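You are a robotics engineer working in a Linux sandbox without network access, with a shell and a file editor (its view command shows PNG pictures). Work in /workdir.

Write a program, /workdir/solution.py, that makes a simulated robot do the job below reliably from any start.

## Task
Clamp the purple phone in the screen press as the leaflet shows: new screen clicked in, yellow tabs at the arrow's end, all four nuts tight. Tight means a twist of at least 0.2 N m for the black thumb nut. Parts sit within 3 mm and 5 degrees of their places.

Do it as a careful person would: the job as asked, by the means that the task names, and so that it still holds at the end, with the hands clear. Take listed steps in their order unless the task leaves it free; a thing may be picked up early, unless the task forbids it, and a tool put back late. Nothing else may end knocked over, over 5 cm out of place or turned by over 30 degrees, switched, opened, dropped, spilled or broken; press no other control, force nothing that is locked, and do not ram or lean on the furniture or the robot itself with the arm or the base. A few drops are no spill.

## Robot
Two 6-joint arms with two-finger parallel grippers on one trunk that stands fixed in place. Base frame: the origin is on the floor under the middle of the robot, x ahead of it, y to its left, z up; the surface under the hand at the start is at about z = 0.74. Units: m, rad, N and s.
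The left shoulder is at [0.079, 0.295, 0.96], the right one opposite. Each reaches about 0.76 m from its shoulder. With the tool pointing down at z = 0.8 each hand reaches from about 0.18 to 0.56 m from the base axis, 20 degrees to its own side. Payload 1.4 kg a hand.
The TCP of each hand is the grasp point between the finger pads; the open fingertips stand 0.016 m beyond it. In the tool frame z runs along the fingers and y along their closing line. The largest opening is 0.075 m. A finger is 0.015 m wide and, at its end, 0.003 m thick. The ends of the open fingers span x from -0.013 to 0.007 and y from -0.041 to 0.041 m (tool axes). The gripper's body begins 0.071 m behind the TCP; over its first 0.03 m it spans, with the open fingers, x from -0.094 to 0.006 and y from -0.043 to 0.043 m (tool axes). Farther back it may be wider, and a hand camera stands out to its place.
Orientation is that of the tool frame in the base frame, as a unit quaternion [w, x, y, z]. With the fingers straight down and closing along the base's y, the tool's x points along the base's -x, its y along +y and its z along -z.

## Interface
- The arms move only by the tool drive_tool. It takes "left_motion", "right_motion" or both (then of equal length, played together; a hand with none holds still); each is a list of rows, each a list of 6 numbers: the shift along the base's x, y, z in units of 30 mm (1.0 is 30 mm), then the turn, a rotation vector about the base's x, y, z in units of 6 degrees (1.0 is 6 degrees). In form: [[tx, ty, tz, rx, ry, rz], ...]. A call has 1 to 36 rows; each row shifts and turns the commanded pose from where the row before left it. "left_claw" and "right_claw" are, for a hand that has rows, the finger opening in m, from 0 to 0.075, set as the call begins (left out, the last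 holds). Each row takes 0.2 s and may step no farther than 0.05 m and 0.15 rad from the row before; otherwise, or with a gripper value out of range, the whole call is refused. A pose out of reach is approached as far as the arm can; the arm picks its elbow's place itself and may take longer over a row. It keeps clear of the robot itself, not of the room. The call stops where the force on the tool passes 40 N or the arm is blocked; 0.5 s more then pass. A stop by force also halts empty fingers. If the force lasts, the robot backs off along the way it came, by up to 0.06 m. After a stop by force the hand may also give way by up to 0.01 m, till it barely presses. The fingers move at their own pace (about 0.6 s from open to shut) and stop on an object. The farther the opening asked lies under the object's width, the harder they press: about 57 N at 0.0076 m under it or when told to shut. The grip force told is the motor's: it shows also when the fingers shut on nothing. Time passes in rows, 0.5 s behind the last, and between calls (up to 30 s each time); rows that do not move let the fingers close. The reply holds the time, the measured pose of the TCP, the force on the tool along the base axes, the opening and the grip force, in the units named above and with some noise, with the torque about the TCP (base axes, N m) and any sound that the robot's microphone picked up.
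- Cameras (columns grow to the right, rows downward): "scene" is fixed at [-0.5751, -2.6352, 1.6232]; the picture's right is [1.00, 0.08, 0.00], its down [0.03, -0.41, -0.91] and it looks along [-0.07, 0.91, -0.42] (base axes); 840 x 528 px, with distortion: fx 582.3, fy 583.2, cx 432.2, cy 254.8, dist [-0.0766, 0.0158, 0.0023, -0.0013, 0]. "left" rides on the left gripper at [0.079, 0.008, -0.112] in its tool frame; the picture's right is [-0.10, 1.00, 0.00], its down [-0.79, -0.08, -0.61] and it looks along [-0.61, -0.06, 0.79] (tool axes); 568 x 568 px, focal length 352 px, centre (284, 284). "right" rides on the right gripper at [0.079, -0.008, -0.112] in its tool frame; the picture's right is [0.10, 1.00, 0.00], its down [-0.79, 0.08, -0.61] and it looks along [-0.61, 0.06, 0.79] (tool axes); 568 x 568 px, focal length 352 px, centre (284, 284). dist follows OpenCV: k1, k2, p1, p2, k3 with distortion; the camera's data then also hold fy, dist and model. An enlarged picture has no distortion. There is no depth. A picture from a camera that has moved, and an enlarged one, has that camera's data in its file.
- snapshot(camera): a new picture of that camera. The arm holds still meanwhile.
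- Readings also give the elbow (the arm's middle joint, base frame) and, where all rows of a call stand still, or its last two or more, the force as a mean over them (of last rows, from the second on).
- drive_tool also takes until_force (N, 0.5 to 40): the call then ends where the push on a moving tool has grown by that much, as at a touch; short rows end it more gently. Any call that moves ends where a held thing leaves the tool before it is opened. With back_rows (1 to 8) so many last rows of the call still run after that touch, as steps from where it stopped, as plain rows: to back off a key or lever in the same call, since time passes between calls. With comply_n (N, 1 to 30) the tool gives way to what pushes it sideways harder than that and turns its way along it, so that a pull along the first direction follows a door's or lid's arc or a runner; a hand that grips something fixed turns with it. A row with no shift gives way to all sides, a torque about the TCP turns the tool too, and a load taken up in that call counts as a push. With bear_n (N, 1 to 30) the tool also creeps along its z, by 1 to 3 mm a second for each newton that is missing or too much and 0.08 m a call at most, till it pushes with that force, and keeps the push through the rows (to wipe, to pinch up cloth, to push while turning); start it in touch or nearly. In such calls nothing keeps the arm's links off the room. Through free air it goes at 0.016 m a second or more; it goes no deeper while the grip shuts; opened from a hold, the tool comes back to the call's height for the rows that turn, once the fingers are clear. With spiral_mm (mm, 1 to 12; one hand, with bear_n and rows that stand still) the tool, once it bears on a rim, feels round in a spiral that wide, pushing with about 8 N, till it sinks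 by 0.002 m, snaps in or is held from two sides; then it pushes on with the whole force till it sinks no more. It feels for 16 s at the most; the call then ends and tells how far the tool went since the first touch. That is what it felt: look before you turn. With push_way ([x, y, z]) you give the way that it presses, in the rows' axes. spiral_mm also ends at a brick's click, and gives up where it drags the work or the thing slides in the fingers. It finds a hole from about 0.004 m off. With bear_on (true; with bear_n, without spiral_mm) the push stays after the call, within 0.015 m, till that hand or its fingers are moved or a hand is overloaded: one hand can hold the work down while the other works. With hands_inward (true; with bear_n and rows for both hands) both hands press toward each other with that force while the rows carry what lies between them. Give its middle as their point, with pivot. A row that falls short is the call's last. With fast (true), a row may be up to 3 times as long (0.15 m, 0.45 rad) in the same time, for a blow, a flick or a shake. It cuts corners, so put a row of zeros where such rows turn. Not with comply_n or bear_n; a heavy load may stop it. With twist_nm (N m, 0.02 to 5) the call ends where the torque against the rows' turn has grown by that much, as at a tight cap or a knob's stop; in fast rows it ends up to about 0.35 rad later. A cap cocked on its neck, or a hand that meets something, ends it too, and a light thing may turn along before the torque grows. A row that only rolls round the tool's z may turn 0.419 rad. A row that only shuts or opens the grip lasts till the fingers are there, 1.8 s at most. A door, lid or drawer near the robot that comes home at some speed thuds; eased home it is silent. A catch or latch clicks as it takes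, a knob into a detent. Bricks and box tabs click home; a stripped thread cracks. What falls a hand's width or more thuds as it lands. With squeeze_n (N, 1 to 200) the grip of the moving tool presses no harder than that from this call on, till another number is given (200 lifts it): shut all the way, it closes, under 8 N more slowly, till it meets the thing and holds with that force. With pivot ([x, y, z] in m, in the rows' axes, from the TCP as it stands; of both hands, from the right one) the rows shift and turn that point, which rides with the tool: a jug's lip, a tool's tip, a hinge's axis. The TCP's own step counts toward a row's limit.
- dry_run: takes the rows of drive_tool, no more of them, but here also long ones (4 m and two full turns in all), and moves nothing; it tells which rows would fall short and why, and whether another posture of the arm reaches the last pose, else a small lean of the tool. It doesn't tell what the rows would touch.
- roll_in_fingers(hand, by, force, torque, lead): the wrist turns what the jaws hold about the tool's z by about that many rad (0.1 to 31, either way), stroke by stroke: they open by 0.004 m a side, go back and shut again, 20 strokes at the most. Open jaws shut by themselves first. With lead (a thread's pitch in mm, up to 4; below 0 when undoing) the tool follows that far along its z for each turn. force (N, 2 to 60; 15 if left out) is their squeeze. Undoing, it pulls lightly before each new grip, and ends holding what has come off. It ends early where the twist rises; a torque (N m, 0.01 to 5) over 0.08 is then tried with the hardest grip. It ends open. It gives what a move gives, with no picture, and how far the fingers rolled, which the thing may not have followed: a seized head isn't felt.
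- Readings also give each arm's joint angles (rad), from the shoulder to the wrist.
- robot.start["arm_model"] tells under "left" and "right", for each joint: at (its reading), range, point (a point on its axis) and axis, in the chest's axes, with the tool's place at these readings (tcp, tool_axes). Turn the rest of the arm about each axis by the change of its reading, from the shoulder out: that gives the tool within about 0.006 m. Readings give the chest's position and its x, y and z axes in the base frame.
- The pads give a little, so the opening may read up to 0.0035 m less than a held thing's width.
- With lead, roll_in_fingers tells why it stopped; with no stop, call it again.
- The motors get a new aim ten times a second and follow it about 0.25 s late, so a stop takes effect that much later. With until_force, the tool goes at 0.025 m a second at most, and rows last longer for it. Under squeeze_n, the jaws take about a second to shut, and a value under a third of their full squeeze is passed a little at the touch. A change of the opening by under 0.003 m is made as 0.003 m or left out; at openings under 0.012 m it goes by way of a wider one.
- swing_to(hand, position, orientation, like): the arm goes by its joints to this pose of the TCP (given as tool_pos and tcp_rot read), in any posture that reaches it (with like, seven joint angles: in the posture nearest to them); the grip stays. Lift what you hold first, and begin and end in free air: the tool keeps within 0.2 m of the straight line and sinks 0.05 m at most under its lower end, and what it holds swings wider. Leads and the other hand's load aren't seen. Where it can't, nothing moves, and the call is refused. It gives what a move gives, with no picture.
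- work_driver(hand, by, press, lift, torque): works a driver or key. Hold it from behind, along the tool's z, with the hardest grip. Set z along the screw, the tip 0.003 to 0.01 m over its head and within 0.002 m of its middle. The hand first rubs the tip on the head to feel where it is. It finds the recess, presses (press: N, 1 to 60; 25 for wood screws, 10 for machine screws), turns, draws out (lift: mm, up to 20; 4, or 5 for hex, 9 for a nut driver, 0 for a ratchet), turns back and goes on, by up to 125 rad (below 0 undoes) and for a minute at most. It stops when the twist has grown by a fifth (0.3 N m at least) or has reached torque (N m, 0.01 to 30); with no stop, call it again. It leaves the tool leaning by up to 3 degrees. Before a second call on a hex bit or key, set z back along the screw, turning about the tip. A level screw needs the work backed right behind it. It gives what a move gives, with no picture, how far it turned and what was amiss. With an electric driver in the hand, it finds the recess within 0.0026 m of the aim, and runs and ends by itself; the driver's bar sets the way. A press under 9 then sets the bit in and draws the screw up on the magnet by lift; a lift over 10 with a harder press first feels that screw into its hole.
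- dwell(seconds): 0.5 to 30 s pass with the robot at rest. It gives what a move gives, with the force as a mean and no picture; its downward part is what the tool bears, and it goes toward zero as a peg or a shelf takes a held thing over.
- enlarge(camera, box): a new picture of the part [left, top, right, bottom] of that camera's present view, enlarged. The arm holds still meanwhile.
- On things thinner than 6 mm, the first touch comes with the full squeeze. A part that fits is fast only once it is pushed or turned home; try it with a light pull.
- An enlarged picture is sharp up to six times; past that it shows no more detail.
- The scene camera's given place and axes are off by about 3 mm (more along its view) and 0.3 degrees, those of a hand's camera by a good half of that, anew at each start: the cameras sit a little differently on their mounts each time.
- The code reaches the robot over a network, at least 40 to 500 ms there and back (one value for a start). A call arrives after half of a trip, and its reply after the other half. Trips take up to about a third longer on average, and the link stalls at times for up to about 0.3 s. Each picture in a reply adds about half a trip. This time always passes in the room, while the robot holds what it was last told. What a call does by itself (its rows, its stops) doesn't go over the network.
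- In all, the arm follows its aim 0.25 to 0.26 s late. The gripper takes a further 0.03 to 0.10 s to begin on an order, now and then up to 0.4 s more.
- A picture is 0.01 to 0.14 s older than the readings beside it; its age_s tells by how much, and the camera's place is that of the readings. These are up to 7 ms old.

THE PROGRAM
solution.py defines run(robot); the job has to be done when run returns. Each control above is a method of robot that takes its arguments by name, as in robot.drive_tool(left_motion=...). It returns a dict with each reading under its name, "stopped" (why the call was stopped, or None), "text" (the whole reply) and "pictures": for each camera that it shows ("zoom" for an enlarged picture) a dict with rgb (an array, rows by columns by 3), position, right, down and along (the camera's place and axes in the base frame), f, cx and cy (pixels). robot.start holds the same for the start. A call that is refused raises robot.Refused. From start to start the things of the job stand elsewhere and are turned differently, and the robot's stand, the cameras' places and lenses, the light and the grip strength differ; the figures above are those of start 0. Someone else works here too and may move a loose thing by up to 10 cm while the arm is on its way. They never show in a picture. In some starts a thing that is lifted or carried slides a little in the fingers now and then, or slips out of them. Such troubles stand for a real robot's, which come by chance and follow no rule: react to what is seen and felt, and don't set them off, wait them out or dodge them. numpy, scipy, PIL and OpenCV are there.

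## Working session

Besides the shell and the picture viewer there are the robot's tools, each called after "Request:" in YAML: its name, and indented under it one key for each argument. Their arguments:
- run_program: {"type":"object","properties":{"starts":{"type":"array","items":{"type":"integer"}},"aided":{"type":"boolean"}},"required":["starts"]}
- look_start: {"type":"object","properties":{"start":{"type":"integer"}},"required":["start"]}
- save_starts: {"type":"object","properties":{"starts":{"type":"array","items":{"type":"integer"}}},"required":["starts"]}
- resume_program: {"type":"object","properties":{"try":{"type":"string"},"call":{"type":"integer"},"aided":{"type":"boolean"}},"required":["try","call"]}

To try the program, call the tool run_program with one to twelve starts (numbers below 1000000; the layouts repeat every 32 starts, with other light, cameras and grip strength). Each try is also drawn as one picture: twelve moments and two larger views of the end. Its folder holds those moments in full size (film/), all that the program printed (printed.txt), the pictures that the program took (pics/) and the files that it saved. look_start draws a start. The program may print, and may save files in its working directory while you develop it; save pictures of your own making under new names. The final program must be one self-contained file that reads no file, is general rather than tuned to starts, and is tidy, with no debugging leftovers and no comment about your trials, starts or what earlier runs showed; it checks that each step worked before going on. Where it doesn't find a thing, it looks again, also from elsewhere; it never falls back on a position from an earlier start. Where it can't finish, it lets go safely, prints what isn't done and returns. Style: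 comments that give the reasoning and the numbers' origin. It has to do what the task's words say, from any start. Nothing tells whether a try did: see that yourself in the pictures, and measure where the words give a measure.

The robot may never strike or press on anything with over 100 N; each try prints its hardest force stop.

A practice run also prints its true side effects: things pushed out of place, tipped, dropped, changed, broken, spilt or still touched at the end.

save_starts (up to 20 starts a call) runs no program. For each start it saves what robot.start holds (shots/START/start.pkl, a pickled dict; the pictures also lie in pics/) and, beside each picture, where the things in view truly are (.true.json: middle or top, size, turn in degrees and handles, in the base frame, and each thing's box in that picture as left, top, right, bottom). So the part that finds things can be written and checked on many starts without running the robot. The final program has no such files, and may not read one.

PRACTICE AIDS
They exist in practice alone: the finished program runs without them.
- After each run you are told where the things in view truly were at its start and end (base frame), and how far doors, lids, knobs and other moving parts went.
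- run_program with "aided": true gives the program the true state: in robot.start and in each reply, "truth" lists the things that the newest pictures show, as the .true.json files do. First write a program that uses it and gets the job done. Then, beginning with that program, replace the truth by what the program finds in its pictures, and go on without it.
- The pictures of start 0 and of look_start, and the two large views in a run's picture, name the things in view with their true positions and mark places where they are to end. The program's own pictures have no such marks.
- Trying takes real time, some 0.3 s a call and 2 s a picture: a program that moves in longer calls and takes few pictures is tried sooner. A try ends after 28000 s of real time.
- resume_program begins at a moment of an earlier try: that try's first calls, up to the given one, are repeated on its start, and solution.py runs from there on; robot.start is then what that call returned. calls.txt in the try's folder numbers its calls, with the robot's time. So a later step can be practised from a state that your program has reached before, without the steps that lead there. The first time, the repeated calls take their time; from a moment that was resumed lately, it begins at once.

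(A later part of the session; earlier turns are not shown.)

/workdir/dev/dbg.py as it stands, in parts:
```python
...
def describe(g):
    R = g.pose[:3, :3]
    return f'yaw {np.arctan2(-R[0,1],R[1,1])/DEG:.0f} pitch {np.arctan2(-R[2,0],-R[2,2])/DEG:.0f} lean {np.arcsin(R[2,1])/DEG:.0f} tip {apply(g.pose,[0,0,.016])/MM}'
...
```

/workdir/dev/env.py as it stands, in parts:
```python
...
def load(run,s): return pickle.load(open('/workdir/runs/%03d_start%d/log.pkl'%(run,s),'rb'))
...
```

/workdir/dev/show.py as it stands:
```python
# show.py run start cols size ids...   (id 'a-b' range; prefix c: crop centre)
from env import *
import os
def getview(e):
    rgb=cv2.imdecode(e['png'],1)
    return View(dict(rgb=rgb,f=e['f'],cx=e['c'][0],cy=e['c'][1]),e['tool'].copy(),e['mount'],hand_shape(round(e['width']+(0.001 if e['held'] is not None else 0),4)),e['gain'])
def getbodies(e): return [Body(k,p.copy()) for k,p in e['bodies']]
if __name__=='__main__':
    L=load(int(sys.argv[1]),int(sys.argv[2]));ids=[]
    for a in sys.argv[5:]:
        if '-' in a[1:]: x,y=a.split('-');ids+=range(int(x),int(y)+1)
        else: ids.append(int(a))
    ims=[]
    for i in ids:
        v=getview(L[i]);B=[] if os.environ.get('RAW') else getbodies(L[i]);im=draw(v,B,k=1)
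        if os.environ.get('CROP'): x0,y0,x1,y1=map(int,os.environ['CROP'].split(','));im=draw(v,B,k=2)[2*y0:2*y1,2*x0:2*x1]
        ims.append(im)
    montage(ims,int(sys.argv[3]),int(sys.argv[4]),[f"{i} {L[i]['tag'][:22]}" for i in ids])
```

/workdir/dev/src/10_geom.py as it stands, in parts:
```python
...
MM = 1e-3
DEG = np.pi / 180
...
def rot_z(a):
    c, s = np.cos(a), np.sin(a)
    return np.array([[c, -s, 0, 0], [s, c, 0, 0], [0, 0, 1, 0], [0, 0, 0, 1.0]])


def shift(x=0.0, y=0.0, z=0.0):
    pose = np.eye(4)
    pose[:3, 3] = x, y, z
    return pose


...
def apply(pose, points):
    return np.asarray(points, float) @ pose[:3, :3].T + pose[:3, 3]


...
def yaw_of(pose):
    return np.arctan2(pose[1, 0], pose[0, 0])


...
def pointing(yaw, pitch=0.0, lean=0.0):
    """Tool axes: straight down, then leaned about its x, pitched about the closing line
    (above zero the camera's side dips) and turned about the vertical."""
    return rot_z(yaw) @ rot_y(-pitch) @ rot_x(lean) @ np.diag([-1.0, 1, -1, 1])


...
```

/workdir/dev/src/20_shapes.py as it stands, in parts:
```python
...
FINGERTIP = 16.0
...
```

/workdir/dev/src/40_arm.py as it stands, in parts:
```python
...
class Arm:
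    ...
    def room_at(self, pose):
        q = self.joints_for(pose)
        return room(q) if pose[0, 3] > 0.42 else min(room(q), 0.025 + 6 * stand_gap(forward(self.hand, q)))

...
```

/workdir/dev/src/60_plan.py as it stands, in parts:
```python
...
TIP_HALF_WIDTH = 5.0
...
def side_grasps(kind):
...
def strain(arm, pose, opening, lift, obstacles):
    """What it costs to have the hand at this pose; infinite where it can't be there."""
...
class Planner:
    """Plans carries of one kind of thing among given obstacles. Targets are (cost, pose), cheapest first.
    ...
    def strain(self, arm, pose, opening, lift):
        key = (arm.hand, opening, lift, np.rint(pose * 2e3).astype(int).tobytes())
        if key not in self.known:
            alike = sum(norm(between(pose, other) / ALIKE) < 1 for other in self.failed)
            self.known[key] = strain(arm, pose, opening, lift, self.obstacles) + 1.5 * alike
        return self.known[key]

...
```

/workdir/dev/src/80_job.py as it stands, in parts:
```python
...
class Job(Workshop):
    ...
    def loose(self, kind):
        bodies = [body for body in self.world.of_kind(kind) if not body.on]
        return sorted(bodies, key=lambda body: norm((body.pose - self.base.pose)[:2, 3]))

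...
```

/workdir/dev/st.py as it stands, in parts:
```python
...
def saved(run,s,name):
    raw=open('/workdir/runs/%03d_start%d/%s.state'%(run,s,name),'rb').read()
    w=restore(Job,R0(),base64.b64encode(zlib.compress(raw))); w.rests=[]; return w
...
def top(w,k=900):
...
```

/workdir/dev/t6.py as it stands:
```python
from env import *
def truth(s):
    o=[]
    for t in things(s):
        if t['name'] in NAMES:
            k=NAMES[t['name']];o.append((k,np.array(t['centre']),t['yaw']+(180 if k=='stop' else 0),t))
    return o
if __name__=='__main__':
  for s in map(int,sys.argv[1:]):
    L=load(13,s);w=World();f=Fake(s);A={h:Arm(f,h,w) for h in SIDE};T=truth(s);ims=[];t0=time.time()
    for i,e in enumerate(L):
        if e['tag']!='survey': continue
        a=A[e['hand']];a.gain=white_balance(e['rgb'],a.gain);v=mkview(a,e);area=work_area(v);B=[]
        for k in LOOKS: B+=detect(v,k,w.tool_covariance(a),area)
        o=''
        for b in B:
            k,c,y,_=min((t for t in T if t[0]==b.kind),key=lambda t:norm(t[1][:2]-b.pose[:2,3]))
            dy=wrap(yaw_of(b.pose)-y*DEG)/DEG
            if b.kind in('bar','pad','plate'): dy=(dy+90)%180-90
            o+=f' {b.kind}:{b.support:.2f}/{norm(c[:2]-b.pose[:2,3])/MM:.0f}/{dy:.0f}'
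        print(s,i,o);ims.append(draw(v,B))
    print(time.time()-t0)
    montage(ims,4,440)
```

```bash
cd /workdir/dev; cat > t47.py <<'E'
from st import *
w=saved(55,29,'pad')
cv2.imwrite('v.png',top(w)[...,::-1])
body=w.loose('plate')[0]; print(body.pose[:3,3]/MM, yaw_of(body.pose)/DEG)
for b in w.world.bodies: print(b.kind,b.pose[:3,3]/MM,round(yaw_of(b.pose)/DEG))
planner=w.planner(body)
free=Planner(w.arms.values(),'plate',[])
_, half, tp = body.pieces[0].points.max(0)
far = np.sign(body.pose[0, 1])
for pl,name in ((planner,'obst'),(free,'free')):
  print(name,'direct take',min(pl.taking(arm,g,body.pose) for arm in w.arms.values() for g in side_grasps('plate') if g.cost<12))
  for end in (1, -1):
    for ang in (22,30,40):
      turn = shift(-end * 0.035) @ rot_z(-end * far * ang * DEG) @ shift(end * 0.035)
      taking = min((pl.taking(arm, grasp, body.pose @ turn),arm.hand,describe(grasp)) for arm in w.arms.values() for grasp in side_grasps(body.kind) if grasp.cost < 9)
      edge = np.array([end * 0.05, far * half, 0.0])
      pull = shift(*(apply(turn, edge) - edge - [0, far * 0.006, 0]))
      cs=[]
      for arm, yaw, pitch in product(w.arms.values(), range(-30, 31, 10), np.arange(0, 61, 5) * DEG):
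        behind = 0.005 + tp * np.tan(pitch + 4 * DEG) + TIP_HALF_WIDTH * MM / np.cos(pitch)
        tips = (shift(*(edge + [0, far * behind, TIP_HALF_WIDTH * MM * np.sin(pitch)])) @ pointing((90 * far + yaw) * DEG, pitch) @ shift(z=-FINGERTIP * MM))
        cs.append((pitch + abs(yaw) / 60 + pl.strain(arm, body.pose @ tips, 0.0, 0.02)+ pl.strain(arm, body.pose @ pull @ tips, 0.0, 0.02),arm.hand,yaw,round(pitch/DEG), round(arm.room_at(body.pose@tips),3)))
      print(name,end,ang,taking,min(cs), max(cs,key=lambda c:c[-1]))
E
python3 t47.py; cat src/40_arm.py
```

```text
[659.06 -33.33 752.06] 85.60649873685122
phone [528.99 181.64 761.71] 14
screen [528.75 181.68 767.75] 14
pad [529.98 179.77 770.71] 14
stop [463.45 164.45 756.01] 15
base [529.82 180.52 740.21] 14
bar [585.34 -26.81 751.8 ] 86
bar [530.33 -23.04 751.81] 86
stop [596.36 197.44 755.43] -166
plate [659.06 -33.33 752.06] 86
nut [549.87  68.74 740.  ] 0
nut [462.11  48.41 740.  ] 0
nut [386.12 -30.61 740.  ] 0
nut [ 458.41 -189.72  740.  ] 0
obst direct take inf
obst 1 22 (inf, 'left', 'yaw -0 pitch -0 lean -4 tip [-10.     0.     2.49]') (np.float64(inf), 'left', -30, 0, np.float64(-1.735)) (np.float64(inf), 'left', -20, 60, np.float64(0.019))
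obst 1 30 (inf, 'left', 'yaw -0 pitch -0 lean -4 tip [-10.     0.     2.49]') (np.float64(inf), 'left', -30, 0, np.float64(-1.735)) (np.float64(inf), 'left', -20, 60, np.float64(0.019))
obst 1 40 (inf, 'left', 'yaw -0 pitch -0 lean -4 tip [-10.     0.     2.49]') (np.float64(inf), 'left', -30, 0, np.float64(-1.735)) (np.float64(inf), 'left', -20, 60, np.float64(0.019))
obst -1 22 (np.float64(4.880963353661926), 'right', 'yaw -0 pitch 50 lean 0 tip [5.   0.   5.33]') (np.float64(1.2059979593304981), 'right', 20, 50, np.float64(0.111)) (np.float64(inf), 'right', 20, 60, np.float64(0.264))
obst -1 30 (4.333333333333334, 'right', 'yaw -0 pitch 50 lean 0 tip [20.    0.    5.33]') (np.float64(1.2059979593304981), 'right', 20, 50, np.float64(0.111)) (np.float64(inf), 'right', 20, 60, np.float64(0.264))
obst -1 40 (4.333333333333334, 'right', 'yaw -0 pitch 50 lean 0 tip [20.    0.    5.33]') (np.float64(1.2059979593304981), 'right', 20, 50, np.float64(0.111)) (np.float64(inf), 'right', 20, 60, np.float64(0.264))
free direct take inf
free 1 22 (np.float64(6.955362204080196), 'left', 'yaw 180 pitch 50 lean 0 tip [30.   -0.    5.33]') (np.float64(inf), 'left', -30, 0, np.float64(-1.735)) (np.float64(inf), 'left', -20, 60, np.float64(0.019))
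free 1 30 (4.833333333333334, 'left', 'yaw 180 pitch 50 lean 0 tip [30.   -0.    5.33]') (np.float64(inf), 'left', -30, 0, np.float64(-1.735)) (np.float64(inf), 'left', -20, 60, np.float64(0.019))
free 1 40 (np.float64(3.490776542943447), 'left', 'yaw 180 pitch 50 lean 0 tip [0.   0.   5.33]') (np.float64(inf), 'left', -30, 0, np.float64(-1.735)) (np.float64(inf), 'left', -20, 60, np.float64(0.019))
free -1 22 (3.3333333333333335, 'right', 'yaw -0 pitch 50 lean 0 tip [0.   0.   5.33]') (np.float64(1.2059979593304981), 'right', 20, 50, np.float64(0.111)) (np.float64(inf), 'right', 20, 60, np.float64(0.264))
free -1 30 (3.3333333333333335, 'right', 'yaw -0 pitch 50 lean 0 tip [0.   0.   5.33]') (np.float64(1.2059979593304981), 'right', 20, 50, np.float64(0.111)) (np.float64(inf), 'right', 20, 60, np.float64(0.264))
free -1 40 (2.9166666666666665, 'right', 'yaw -0 pitch 40 lean 0 tip [-5.    0.    4.71]') (np.float64(1.2059979593304981), 'right', 20, 50, np.float64(0.111)) (np.float64(inf), 'right', 20, 60, np.float64(0.264))


# ---------------------------------------------------------------- the arms

class Trouble(Exception):
    """A step did not work."""


class Lost(Trouble):
    """A thing is not where the map has it."""

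    def __init__(self, body):
        super().__init__(f"lost sight of the {body.kind}")
        self.body = body


class Ears:
    """The robot, listened to at every call: the screen snaps as it goes home and pops if it comes out.
    A reply tells one such sound only, and a picture's reply none, so each is followed by a listen for the next."""

    def __init__(self, robot):
        self.robot, self.start, self.clicked = robot, robot.start, False

    def heard(self, reply):
        sound = re.search("heard:.*(snap|pop)", reply["text"])
        if sound:
            self.clicked = sound[1] == "snap"
        return sound

    def __getattr__(self, control):
        def call(**arguments):
            try:
                reply = last = getattr(self.robot, control)(**arguments)
            except self.robot.Refused as refusal:
                raise Trouble(f"{control} was refused: {refusal}") from refusal
            for _ in range(6):
                if not self.heard(last):
                    break
                last = self.robot.dwell(seconds=0.5)
            return reply
        return call


# What parts the true tool pose from the read one, as one sigma each: joint offsets, bending per N m
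# at three joints, the stand's place; then what changes with every move: joint play and a remainder.
ERROR_SIGMA = np.r_[np.array([1, 1.5, 1.5, 3, 3, 3]) * DEG, np.full(3, 0.1 * DEG), np.full(3, 2 * MM),
                    np.full(6, 0.12 * DEG), np.full(3, 0.3 * MM)]
PASSING = slice(12, 21)
OPEN = 0.075
PAD_GIVE = 0.4 * MM   # a held thing is about this much wider than the opening reads
TOUCH = 8.0           # N; after a shake, friction alone shows as up to 4 N upward
# Joint friction holds the arm up to 0.25 degrees (wrist: 0.4) off its aim; a fading shake frees it.
SHAKE = np.array([0.3, 0.3, -0.3, 0.85, 0.85, 1.0]) * DEG


class Arm:
    """One arm. Poses given to its moves are true ones; the error model turns them into aims."""

    def __init__(self, robot, hand, world):
        self.robot, self.hand, self.world = robot, hand, world
        self.reply = robot.start
        self.aim = self.reading
        self.errors = np.zeros(len(ERROR_SIGMA))
        self.mount = nominal_mount(hand)
        self.calibrated = False
        self.gain = np.ones(3)
        self.held = None      # the body in the fingers
        self.in_hand = None   # its pose in the tool frame
        self.hold_seen = False
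        self.hold_width = 0.0
        world.enter(self, ERROR_SIGMA)

    @property
    def reading(self):
        w, x, y, z = self.reply[self.hand + "_tcp_rot"]
        pose = shift(*self.reply[self.hand + "_tool_pos"])
        pose[:3, :3] = Rotation.from_quat([x, y, z, w]).as_matrix()
        return pose

    @property
    def width(self):
        return self.reply[self.hand + "_grip_width"]

    @property
    def tool(self):
        return self.truly(self.reading)

    def bending(self, q, errors):
        bend = errors[:6] + errors[12:18]
        bend[1:4] += errors[6:9] * gravity_torques(self.hand, q)
        return bend

    def truly(self, reading, errors=None):
        errors = self.errors if errors is None else errors
        q = inverse(self.hand, reading)
        return (shift(*(errors[9:12] + errors[18:])) @ forward(self.hand, q + self.bending(q, errors))
                @ inv(forward(self.hand, q)) @ reading)

    def joints_for(self, pose):
        q = inverse(self.hand, shift(*-(self.errors[9:12] + self.errors[18:])) @ pose)
        return q - self.bending(q, self.errors)

    def aim_for(self, pose):
        """The reading that goes with a true pose; beyond reach, with the nearest pose on the stretched arm."""
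        q = self.joints_for(pose)
        return forward(self.hand, q + max(0.0, STRETCHED + 0.1 - q[2]) * np.array([0, -0.49, 1, -0.51, 0, 0]))

    def room_at(self, pose):
        q = self.joints_for(pose)
        return room(q) if pose[0, 3] > 0.42 else min(room(q), 0.025 + 6 * stand_gap(forward(self.hand, q)))

    def sensitivity(self):
        """How the true tool pose changes with each error."""
        reading = self.reading
        tool = self.truly(reading)
        return np.array([between(tool, self.truly(reading, self.errors + 1e-5 * unit)) / 1e-5
                         for unit in np.eye(len(self.errors))]).T

    def drive(self, aims, opening=None, **options):
        """Send the aim through these read poses; false if the robot stopped or fell short."""
        rows, last = [], self.aim
        for aim in aims:
            step = between(last, aim)
            count = int(max(norm(step[:3]) / 0.045, norm(step[3:]) / 0.14)) + 1
            rows += [np.r_[step[:3] / 0.03, step[3:] / (6 * DEG)] / count] * count
            last = aim
        # Rows count to two decimals, so what is rounded off one is carried over to the next.
        rows = np.diff(np.cumsum(rows, axis=0).round(2), axis=0, prepend=0).round(2).tolist()
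        if opening is not None:
            options[self.hand + "_claw"] = float(np.clip(opening, 0, OPEN))
        start, complete = self.aim, True
        for first in range(0, len(rows), 36):
            self.reply = self.robot.drive_tool(**{self.hand + "_motion": rows[first:first + 36]}, **options)
            if self.reply["stopped"] or "short by" in self.reply["text"]:
                complete = False
                break
        # After a stop the robot has put its aim to where the tool is.
        self.aim = last if complete else self.reading
        self.world.forget(self, 0.0 if max(norm(between(start, aim)) for aim in aims) > 0.05 else 0.7)
        if self.held:
            self.held.pose = self.tool @ self.in_hand
            if self.width < self.hold_width - 0.005 or "left the tool" in (self.reply["stopped"] or ""):
                body, self.held = self.held, None
                raise Lost(body)
        return complete

    def line(self, pose, pace=0.02):
        """Aims along the straight line to a true pose, one for each pace (m) or 0.1 rad."""
        start = self.truly(self.aim)
        step = between(start, pose)
        count = int(max(norm(step[:3]) / pace, norm(step[3:]) / 0.1)) + 1
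        return [self.aim_for(moved(start, step * k / count)) for k in range(1, count + 1)]

    def shaken(self, aims, strength=1.5):
        """The aims with a fading shake on them, which ends at the last one."""
        aims = aims + aims[-1:] * max(5, 10 - len(aims))
        fade = np.minimum(1, np.arange(len(aims), 0, -1) / 10) * (-1) ** np.arange(len(aims))
        return [forward(self.hand, inverse(self.hand, aim) + SHAKE * strength * k)
                for aim, k in zip(aims, fade)] + aims[-1:]

    def glide(self, pose, pace=0.02, opening=None):
        return self.drive(self.line(pose, pace), opening)

    def settle(self, pose, within=0.6 * MM):
        """Bring the tool to a pose in free air, taking out friction and the sag under a load.
        False if something holds it up or it keeps falling short."""
        shortfalls = 0
        for attempt in range(10):
            shortfalls += not self.drive(self.shaken(self.line(pose, 0.01)))
            if self.reply["stopped"] or self.reply[self.hand + "_force"][2] > TOUCH or shortfalls == 3:
                return False
            error = between(self.aim, self.reading)
            off = norm(error[:2]) + 0.25 * abs(error[2]) + 0.03 * norm(error[3:])
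            # Each attempt ends up to a millimetre off by chance, so a small error is hardly fed back.
            self.aim = moved(self.aim, (0.25 if off < 2.5 * MM else 0.75) * error)
            if off < within * (1 + attempt / 5):
                break
        return True

    def bear_down(self, aims, force, **options):
        """Go through the aims while the tool sinks, truly plumb, till it bears with this force."""
        way = between(self.aim_for(self.tool), self.aim_for(raised(self.tool, -0.01)))[:3]
        self.drive(aims, bear_n=force, push_way=[float(v) for v in way / norm(way)], **options)
        self.aim = self.reading

    def lift_off(self, height=0.04):
        """Straight up out of touch. A push leaves the aim deeper than the tool, which may take a second go."""
        self.right_elbow()
        goal = self.within_reach(raised(self.tool, height))
        for _ in range(2):
            self.aim = self.reading
            self.glide(goal, 0.006)
            if norm(between(self.tool, goal) / np.repeat([0.012, 4 * DEG], 3)) < 1:
                break

    def right_elbow(self):
        """A push can force the elbow through its stretch. Swings by the joints, each 55 mm up, bring it back."""
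        for _ in range(4):
            if self.reply[self.hand + "_joint angles"][3] > STRETCHED:
                return
            q = inverse(self.hand, self.reading) + [0, -0.15, 0.1, 0.05, 0, 0]
            self.aim = forward(self.hand, q)
            x, y, z, w = Rotation.from_matrix(self.aim[:3, :3]).as_quat().tolist()
            self.reply = self.robot.swing_to(hand=self.hand, position=self.aim[:3, 3].tolist(), orientation=[w, x, y, z],
                                             like=np.insert(q, 2, 0).tolist())

    def within_reach(self, pose, most=28 * DEG, load=np.eye(4)):
        """The pose (of the tool, or of a load in it), leaned outward as far as it takes to reach it."""
        outward = pose[:3, 3] - swivel_axis(self.hand)
        axis = np.cross(outward, UP) / norm(outward[:2])
        tried = [moved(pose, np.r_[0, 0, 0, axis * angle]) for angle in np.linspace(0, most, 15)]
        return max(tried, key=lambda lean: min(self.room_at(lean @ inv(load)), 0.02))

    def require(self, complete):
        """A move through free air may fall short a little, but nothing should stop it."""
        if not complete and self.reply["stopped"]:
            raise Trouble(f"the {self.hand} arm was stopped: {self.reply['stopped']}")

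    def grip(self, opening, force=None, rows=2):
        self.drive([self.aim] * rows, opening, **({} if force is None else {"squeeze_n": force}))

    def view_of(self, picture, wide=True):
        if wide:
            self.gain = white_balance(picture["rgb"], self.gain)
        fingers = hand_shape(round(self.width + (PAD_GIVE if self.held else 0), 4))
        return View(picture, self.tool, self.mount, fingers, self.gain)

    def look(self, at=None, radius=None):
        """A picture; enlarged to the ball round a point, if one is given."""
        if at is None:
            return self.view_of(self.robot.snapshot(camera=self.hand)["pictures"][self.hand])
        wide = self.robot.start["pictures"][self.hand]
        size = wide["rgb"].shape[0]
        local = apply(inv(self.tool @ self.mount), at)
        half = int(np.clip(wide["f"] * radius / local[2], size / 10, size / 2))
        u, v = np.clip([wide["cx"], wide["cy"]] + wide["f"] * local[:2] / local[2], half, size - half).astype(int)
        box = [int(u - half), int(v - half), int(u + half), int(v + half)]
        return self.view_of(self.robot.enlarge(camera=self.hand, box=box)["pictures"]["zoom"], wide=False)
```

View /workdir/dev/v.png

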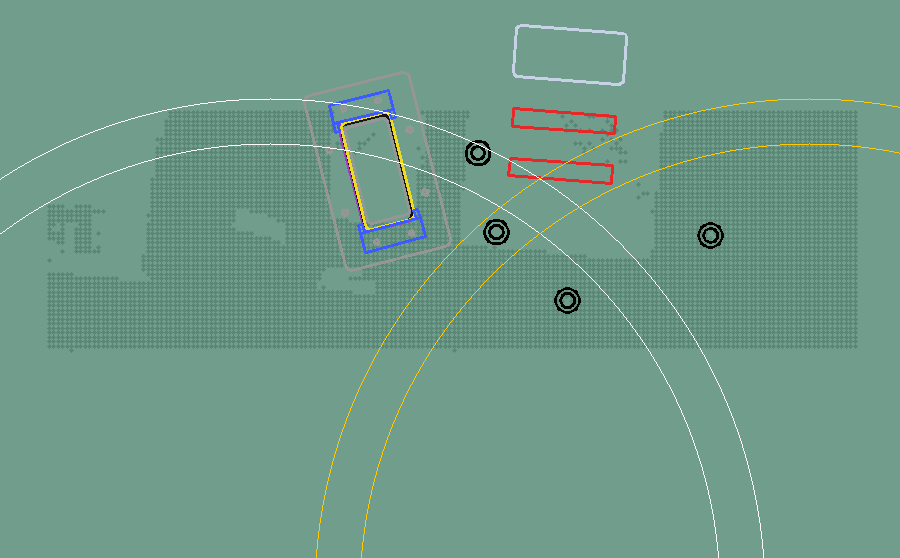

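```bash
cd /workdir/dev; cat t46.py env.py multi.py; ls ../runs/055_start23; head -60 ../runs/055_start23/v.txt | cut -c1-200; python3 - <<'E'
import json,glob,numpy as np
xs=[]
for s in range(32):
    seen={}
    for f in glob.glob(f'/workdir/shots/{s}/**/*.true.json',recursive=True):
        d=json.load(open(f))
        for t in (d if isinstance(d,list) else d.get('things',d.get('truth',[]))):
            if 'nut' in t['name']: seen[t['name']]=t['centre']
    xs+= [(s,*c) for c in seen.values()]
xs=np.array(xs); print(len(xs)); print(xs[np.argsort(-xs[:,1])[:8]]); print(xs[np.argsort(xs[:,2])[:8]]); print(xs[np.argsort(-xs[:,2])[:5]])
E
```

```text
from st import *
a=saved(55,29,'pad');b=saved(55,23,'bar')
for w in (a,b): print([(x.kind,(x.pose[:3,3]/MM).round().tolist(),round(yaw_of(x.pose)/DEG),round(tilt_of(x.pose)/DEG)) for x in w.world.bodies if not x.on])
cv2.imwrite('v.png',np.hstack([top(a,780),top(b,780)])[...,::-1])
import sys,glob,pickle,json,time;sys.path.insert(0,'/workdir/dev')
for f in sorted(glob.glob('/workdir/dev/src/*.py')): exec(compile(open(f).read(),f,'exec'))
from lm import montage
from kin import things
np.set_printoptions(precision=2,suppress=True,linewidth=180)
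NAMES={'screen press base':'base','purple phone':'phone','new black screen':'screen','yellow cushion pad':'pad','pressure plate':'plate','red clamp bar':'bar','blue end stop':'stop','black thumb nut':'nut'}
def load(run,s): return pickle.load(open('/workdir/runs/%03d_start%d/log.pkl'%(run,s),'rb'))
class Fake:
    def __init__(s,n): s.start=pickle.load(open(f'/workdir/shots/{n}/start.pkl','rb'))
def mkview(a,e):
    a.reply=e['reply']
    return View(dict(rgb=e['rgb'],f=e['f'],cx=e['c'][0],cy=e['c'][1]),a.tool,a.mount,hand_shape(round(a.width,4)),a.gain)
def draw(v,bodies,scene=(),k=1):
    im=np.clip(v.rgb,0,255).astype(np.uint8);im=cv2.resize(im,None,fx=k,fy=k,interpolation=cv2.INTER_CUBIC)
    for b in bodies:
        P,N,O=outline(v,b,list(bodies)+list(scene))
        if not len(P): continue
        uv=v.project(apply(b.pose,P))
        for u in uv: cv2.circle(im,tuple(((u+.5)*k*8-4).astype(int)),8,(255,0,255),-1,cv2.LINE_AA,3)
    return im
# multi.py cols size run:start:id ...   (RAW=1 for no outlines)
from show import *
ims=[];names=[];cache={}
for a in sys.argv[3:]:
    r,s,i=map(int,a.split(':'))
    if (r,s) not in cache: cache[r,s]=load(r,s)
    e=cache[r,s][i];v=getview(e);B=[] if os.environ.get('RAW') else getbodies(e)
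    ims.append(draw(v,B,k=1));names.append(f'{s}:{i}')
montage(ims,int(sys.argv[1]),int(sys.argv[2]),names)
bar.state
base.state
calls.txt
click.state
film
film.png
log.pkl
pad.state
phone.state
pics
plate.state
printed.txt
screen.state
solution.py
stop.state
survey.state
v.txt
  [pic 0 call 4 t 7 survey_pictures<survey]
  [pic 1 call 7 t 10 survey_pictures<survey]
  [pic 2 call 9 t 12 survey_pictures<survey]
  [pic 3 call 11 t 14 survey_pictures<survey]
  [pic 4 call 13 t 17 survey_pictures<survey]
  [pic 5 call 15 t 20 survey_pictures<survey]
  grip left 0.03 -> 0.03 0.0 F [-1.7 -0.9 -0.5]
  [pic 6 call 17 t 22 calibrate_mount<survey_pictures]
  grip left 0.075 -> 0.0745 0.0 F [ 0.6 -0.6 -0.1]
  [pic 7 call 19 t 24 calibrate_mount<survey_pictures]
  [pic 8 call 23 t 33 survey_pictures<survey]
  [pic 9 call 25 t 35 survey_pictures<survey]
  [pic 10 call 27 t 37 survey_pictures<survey]
  [pic 11 call 30 t 41 survey_pictures<survey]
  [pic 12 call 32 t 44 survey_pictures<survey]
  [pic 13 call 34 t 47 survey_pictures<survey]
  grip right 0.03 -> 0.0302 0.0 F [-3.8 -0.6 -1.5]
  [pic 14 call 36 t 49 calibrate_mount<survey_pictures]
  grip right 0.075 -> 0.0748 0.0 F [0.1 0.3 0.3]
  [pic 15 call 38 t 51 calibrate_mount<survey_pictures]
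mapped, missing []
searched
== saved survey at call 38
seat cost [548.9  77.3] -9 10.1
seat cost [553.5  91.7] -16 10.3
seat cost [549.1  89.9] -18 9.7
seat cost [544.7  87.3] -18 5.8
seat cost [540.5  84.1] -19 4.7
seat cost [537.   80.5] -18 4.1
seat cost [534.4  76.6] -17 4.0
seat cost [532.8  72.7] -15 4.4
seat cost [532.2  69. ] -13 5.2
seat cost [532.8  65.9] -11 6.5
seat cost [534.5  63.4] -9 9.1
seat cost [537.1  61.9] -7 9.1
seat cost [540.4  61.3] -5 9.6
seat cost [544.2  61.9] -3 10.2
seat cost [545.1  95.4] -14 9.1
seat cost [541.9  95.6] -11 9.1
seat cost [539.1  94.7] -9 9.1
seat cost [536.9  92.6] -7 9.1
seat cost [535.5  89.6] -5 9.1
seat cost [535.1  85.8] -3 9.1
seat cost [535.6  81.5] -2 9.1
seat cost [537.1  76.9] -1 9.1
seat cost [539.4  72.4] 0 9.1
seat cost [542.5  68.1] 0 9.3
seat cost [545.9  64.4] -1 10.2
seat cost [549.5  61.5] -3 11.2
seat cost [553.   59.7] -5 20
seat cost [556.7 101.8] -22 10.5
seat cost [548.8  98.7] -24 4.0
seat cost [540.8  94.3] -25 4.0
seat cost [533.5  88.9] -25 4.0
seat cost [527.3  82.7] -24 4.0
seat cost [522.8  76.1] -22 4.0
seat cost [528.3  50.1] -5 9.1
seat cost [534.1  48.9] -2 9.4
seat cost [540.7  49.7] 1 10.4
seat cost [542.5 109.2] -16 9.1
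32
[[23.     0.537 -0.36   0.753]
 [30.     0.529 -0.292  0.753]
 [ 7.     0.522 -0.317  0.748]
 [25.     0.519 -0.11   0.748]
 [26.     0.51  -0.286  0.748]
 [ 3.     0.49  -0.245  0.753]
 [29.     0.46  -0.183  0.748]
 [14.     0.45  -0.139  0.748]]
[[23.     0.537 -0.36   0.753]
 [ 7.     0.522 -0.317  0.748]
 [18.     0.3   -0.302  0.748]
 [30.     0.529 -0.292  0.753]
 [16.     0.273 -0.288  0.748]
 [26.     0.51  -0.286  0.748]
 [27.     0.431 -0.259  0.748]
 [ 9.     0.449 -0.255  0.748]]
[[ 4.     0.327 -0.023  0.748]
 [19.     0.35  -0.087  0.748]
 [10.     0.236 -0.091  0.748]
 [ 6.     0.338 -0.1    0.753]
 [11.     0.362 -0.109  0.753]]
```

```bash
cd /workdir/dev; cat show.py; RAW=1 python3 multi.py 4 400 55:23:2 55:23:3 55:23:4 55:23:8 55:23:9 55:23:10 55:23:11 55:23:13; f=$(ls ../shots/23/*/*.true.json ../shots/23/*.true.json 2>/dev/null| head -1); python3 -c "
import json,sys
d=json.load(open('$f'))
for t in d: print(t)
" | cut -c1-250
```

```text
# show.py run start cols size ids...   (id 'a-b' range; prefix c: crop centre)
from env import *
import os
def getview(e):
    rgb=cv2.imdecode(e['png'],1)
    return View(dict(rgb=rgb,f=e['f'],cx=e['c'][0],cy=e['c'][1]),e['tool'].copy(),e['mount'],hand_shape(round(e['width']+(0.001 if e['held'] is not None else 0),4)),e['gain'])
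def getbodies(e): return [Body(k,p.copy()) for k,p in e['bodies']]
if __name__=='__main__':
    L=load(int(sys.argv[1]),int(sys.argv[2]));ids=[]
    for a in sys.argv[5:]:
        if '-' in a[1:]: x,y=a.split('-');ids+=range(int(x),int(y)+1)
        else: ids.append(int(a))
    ims=[]
    for i in ids:
        v=getview(L[i]);B=[] if os.environ.get('RAW') else getbodies(L[i]);im=draw(v,B,k=1)
        if os.environ.get('CROP'): x0,y0,x1,y1=map(int,os.environ['CROP'].split(','));im=draw(v,B,k=2)[2*y0:2*y1,2*x0:2*x1]
        ims.append(im)
    montage(ims,int(sys.argv[3]),int(sys.argv[4]),[f"{i} {L[i]['tag'][:22]}" for i in ids])
time_s
things
```

View /workdir/dev/v.png

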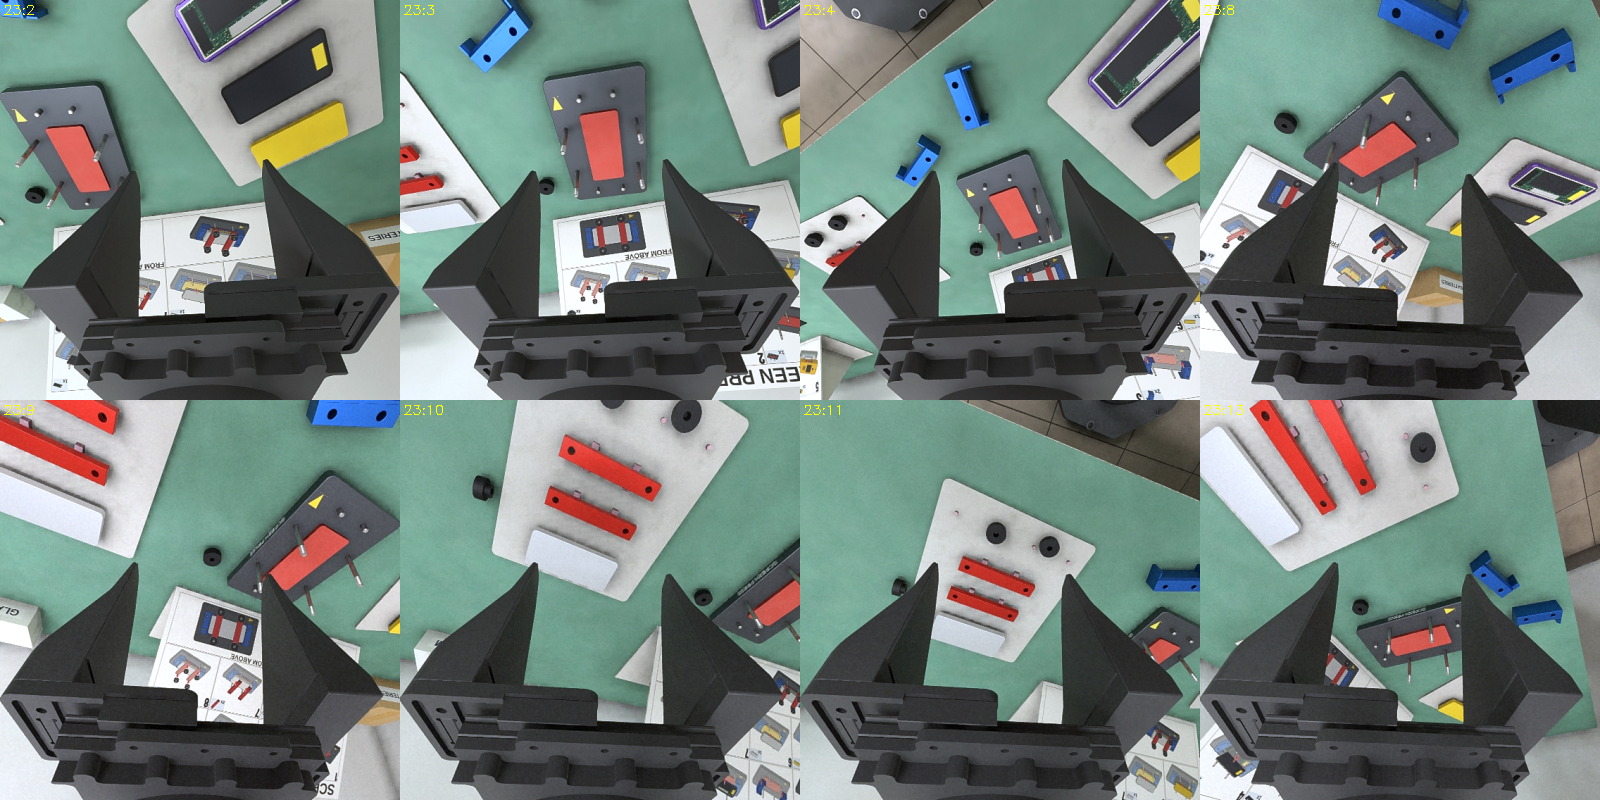

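```bash
cd /workdir/dev; cat truthworld.py; grep -l "survey_pictures" t*.py; ls -d ../runs/*/survey.state | sed 's/.*runs.//; s/.survey.state//' | tr '\n' ' '; df -h /workdir | tail -1
```

```text
from env import *
from t6 import truth
HEIGHT=dict(base=70,stop=26,phone=8,screen=3,pad=8,plate=10,bar=10,nut=17)
def truth_world(s,cls=None):
    w=(cls or Workshop)(Fake(s));T=truth(s)
    for k,c,y,t in T:
        if k=='nut':
            p=shift(*c)@rot_z(y*DEG)@rot_y(t['tilt']*DEG)@shift(z=-.0085)
        else: p=flat(c[0],c[1],TABLE+LOOKS[k][1]*MM,y*DEG)
        w.world.enter(Body(k,p),LYING)
    P=w.free.points;bare=P[...,0]>w.edge+.01
    rests=[w.world.of_kind('screen')[0].pose]
    bars=w.world.of_kind('bar');pl=w.world.of_kind('plate')[0]
    far=min(bars,key=lambda b:norm((b.pose-pl.pose)[:3,3]));near=max(bars,key=lambda b:norm((b.pose-pl.pose)[:3,3]))
    r=far.pose.copy();r[:3,3]+=(near.pose-far.pose)[:3,3]*15/55;rests.append(r)
    for r in rests:
        l=apply(inv(r),P);bare&=~((abs(l[...,0])<.11)&(abs(l[...,1])<.135))
    w.free.bare=bare;w.rests=rests
    return w
if __name__=='__main__':
    for s in range(32):
        w=truth_world(s);print(s,round(w.edge,3),w.missing(),[round(t[3]['tilt']) for t in truth(s) if t[0]=='nut'],w.world.of_kind('base')[0].pose[:2,3].round(2),'maxfree',w.free.distances(w.world.bodies).max().round(3))
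    a=w.arms['left'];p=shift(.4,.3,.8)@pointing(0);o=w.obstacles()
    for f in (lambda:a.room_at(p),lambda:clearance(p,.05,o),lambda:w.free.spots('bar',w.world.bodies),lambda:grasps(w.world.of_kind('plate')[0])):
        t=time.time();[f() for _ in range(3)];print((time.time()-t)/3)
t10.py
015_start0 021_start0 021_start8 028_start1 028_start10 028_start2 028_start21 028_start24 028_start3 028_start6 028_start8 032_start1 032_start10 032_start2 032_start21 032_start24 032_start3 032_start5 032_start6 038_start1 038_start10 038_start2 038_start21 038_start3 040_start10 040_start13 040_start15 040_start19 040_start2 040_start21 040_start24 040_start26 040_start29 040_start4 040_start5 040_start8 042_start30 043_start15 043_start2 043_start21 043_start23 043_start25 043_start26 043_start29 043_start30 043_start7 043_start8 055_start0 055_start11 055_start2 055_start23 055_start25 055_start29 055_start30 055_start6 055_start7 055_start9 /dev/vda        252G  7.9G   74G  10% /
```

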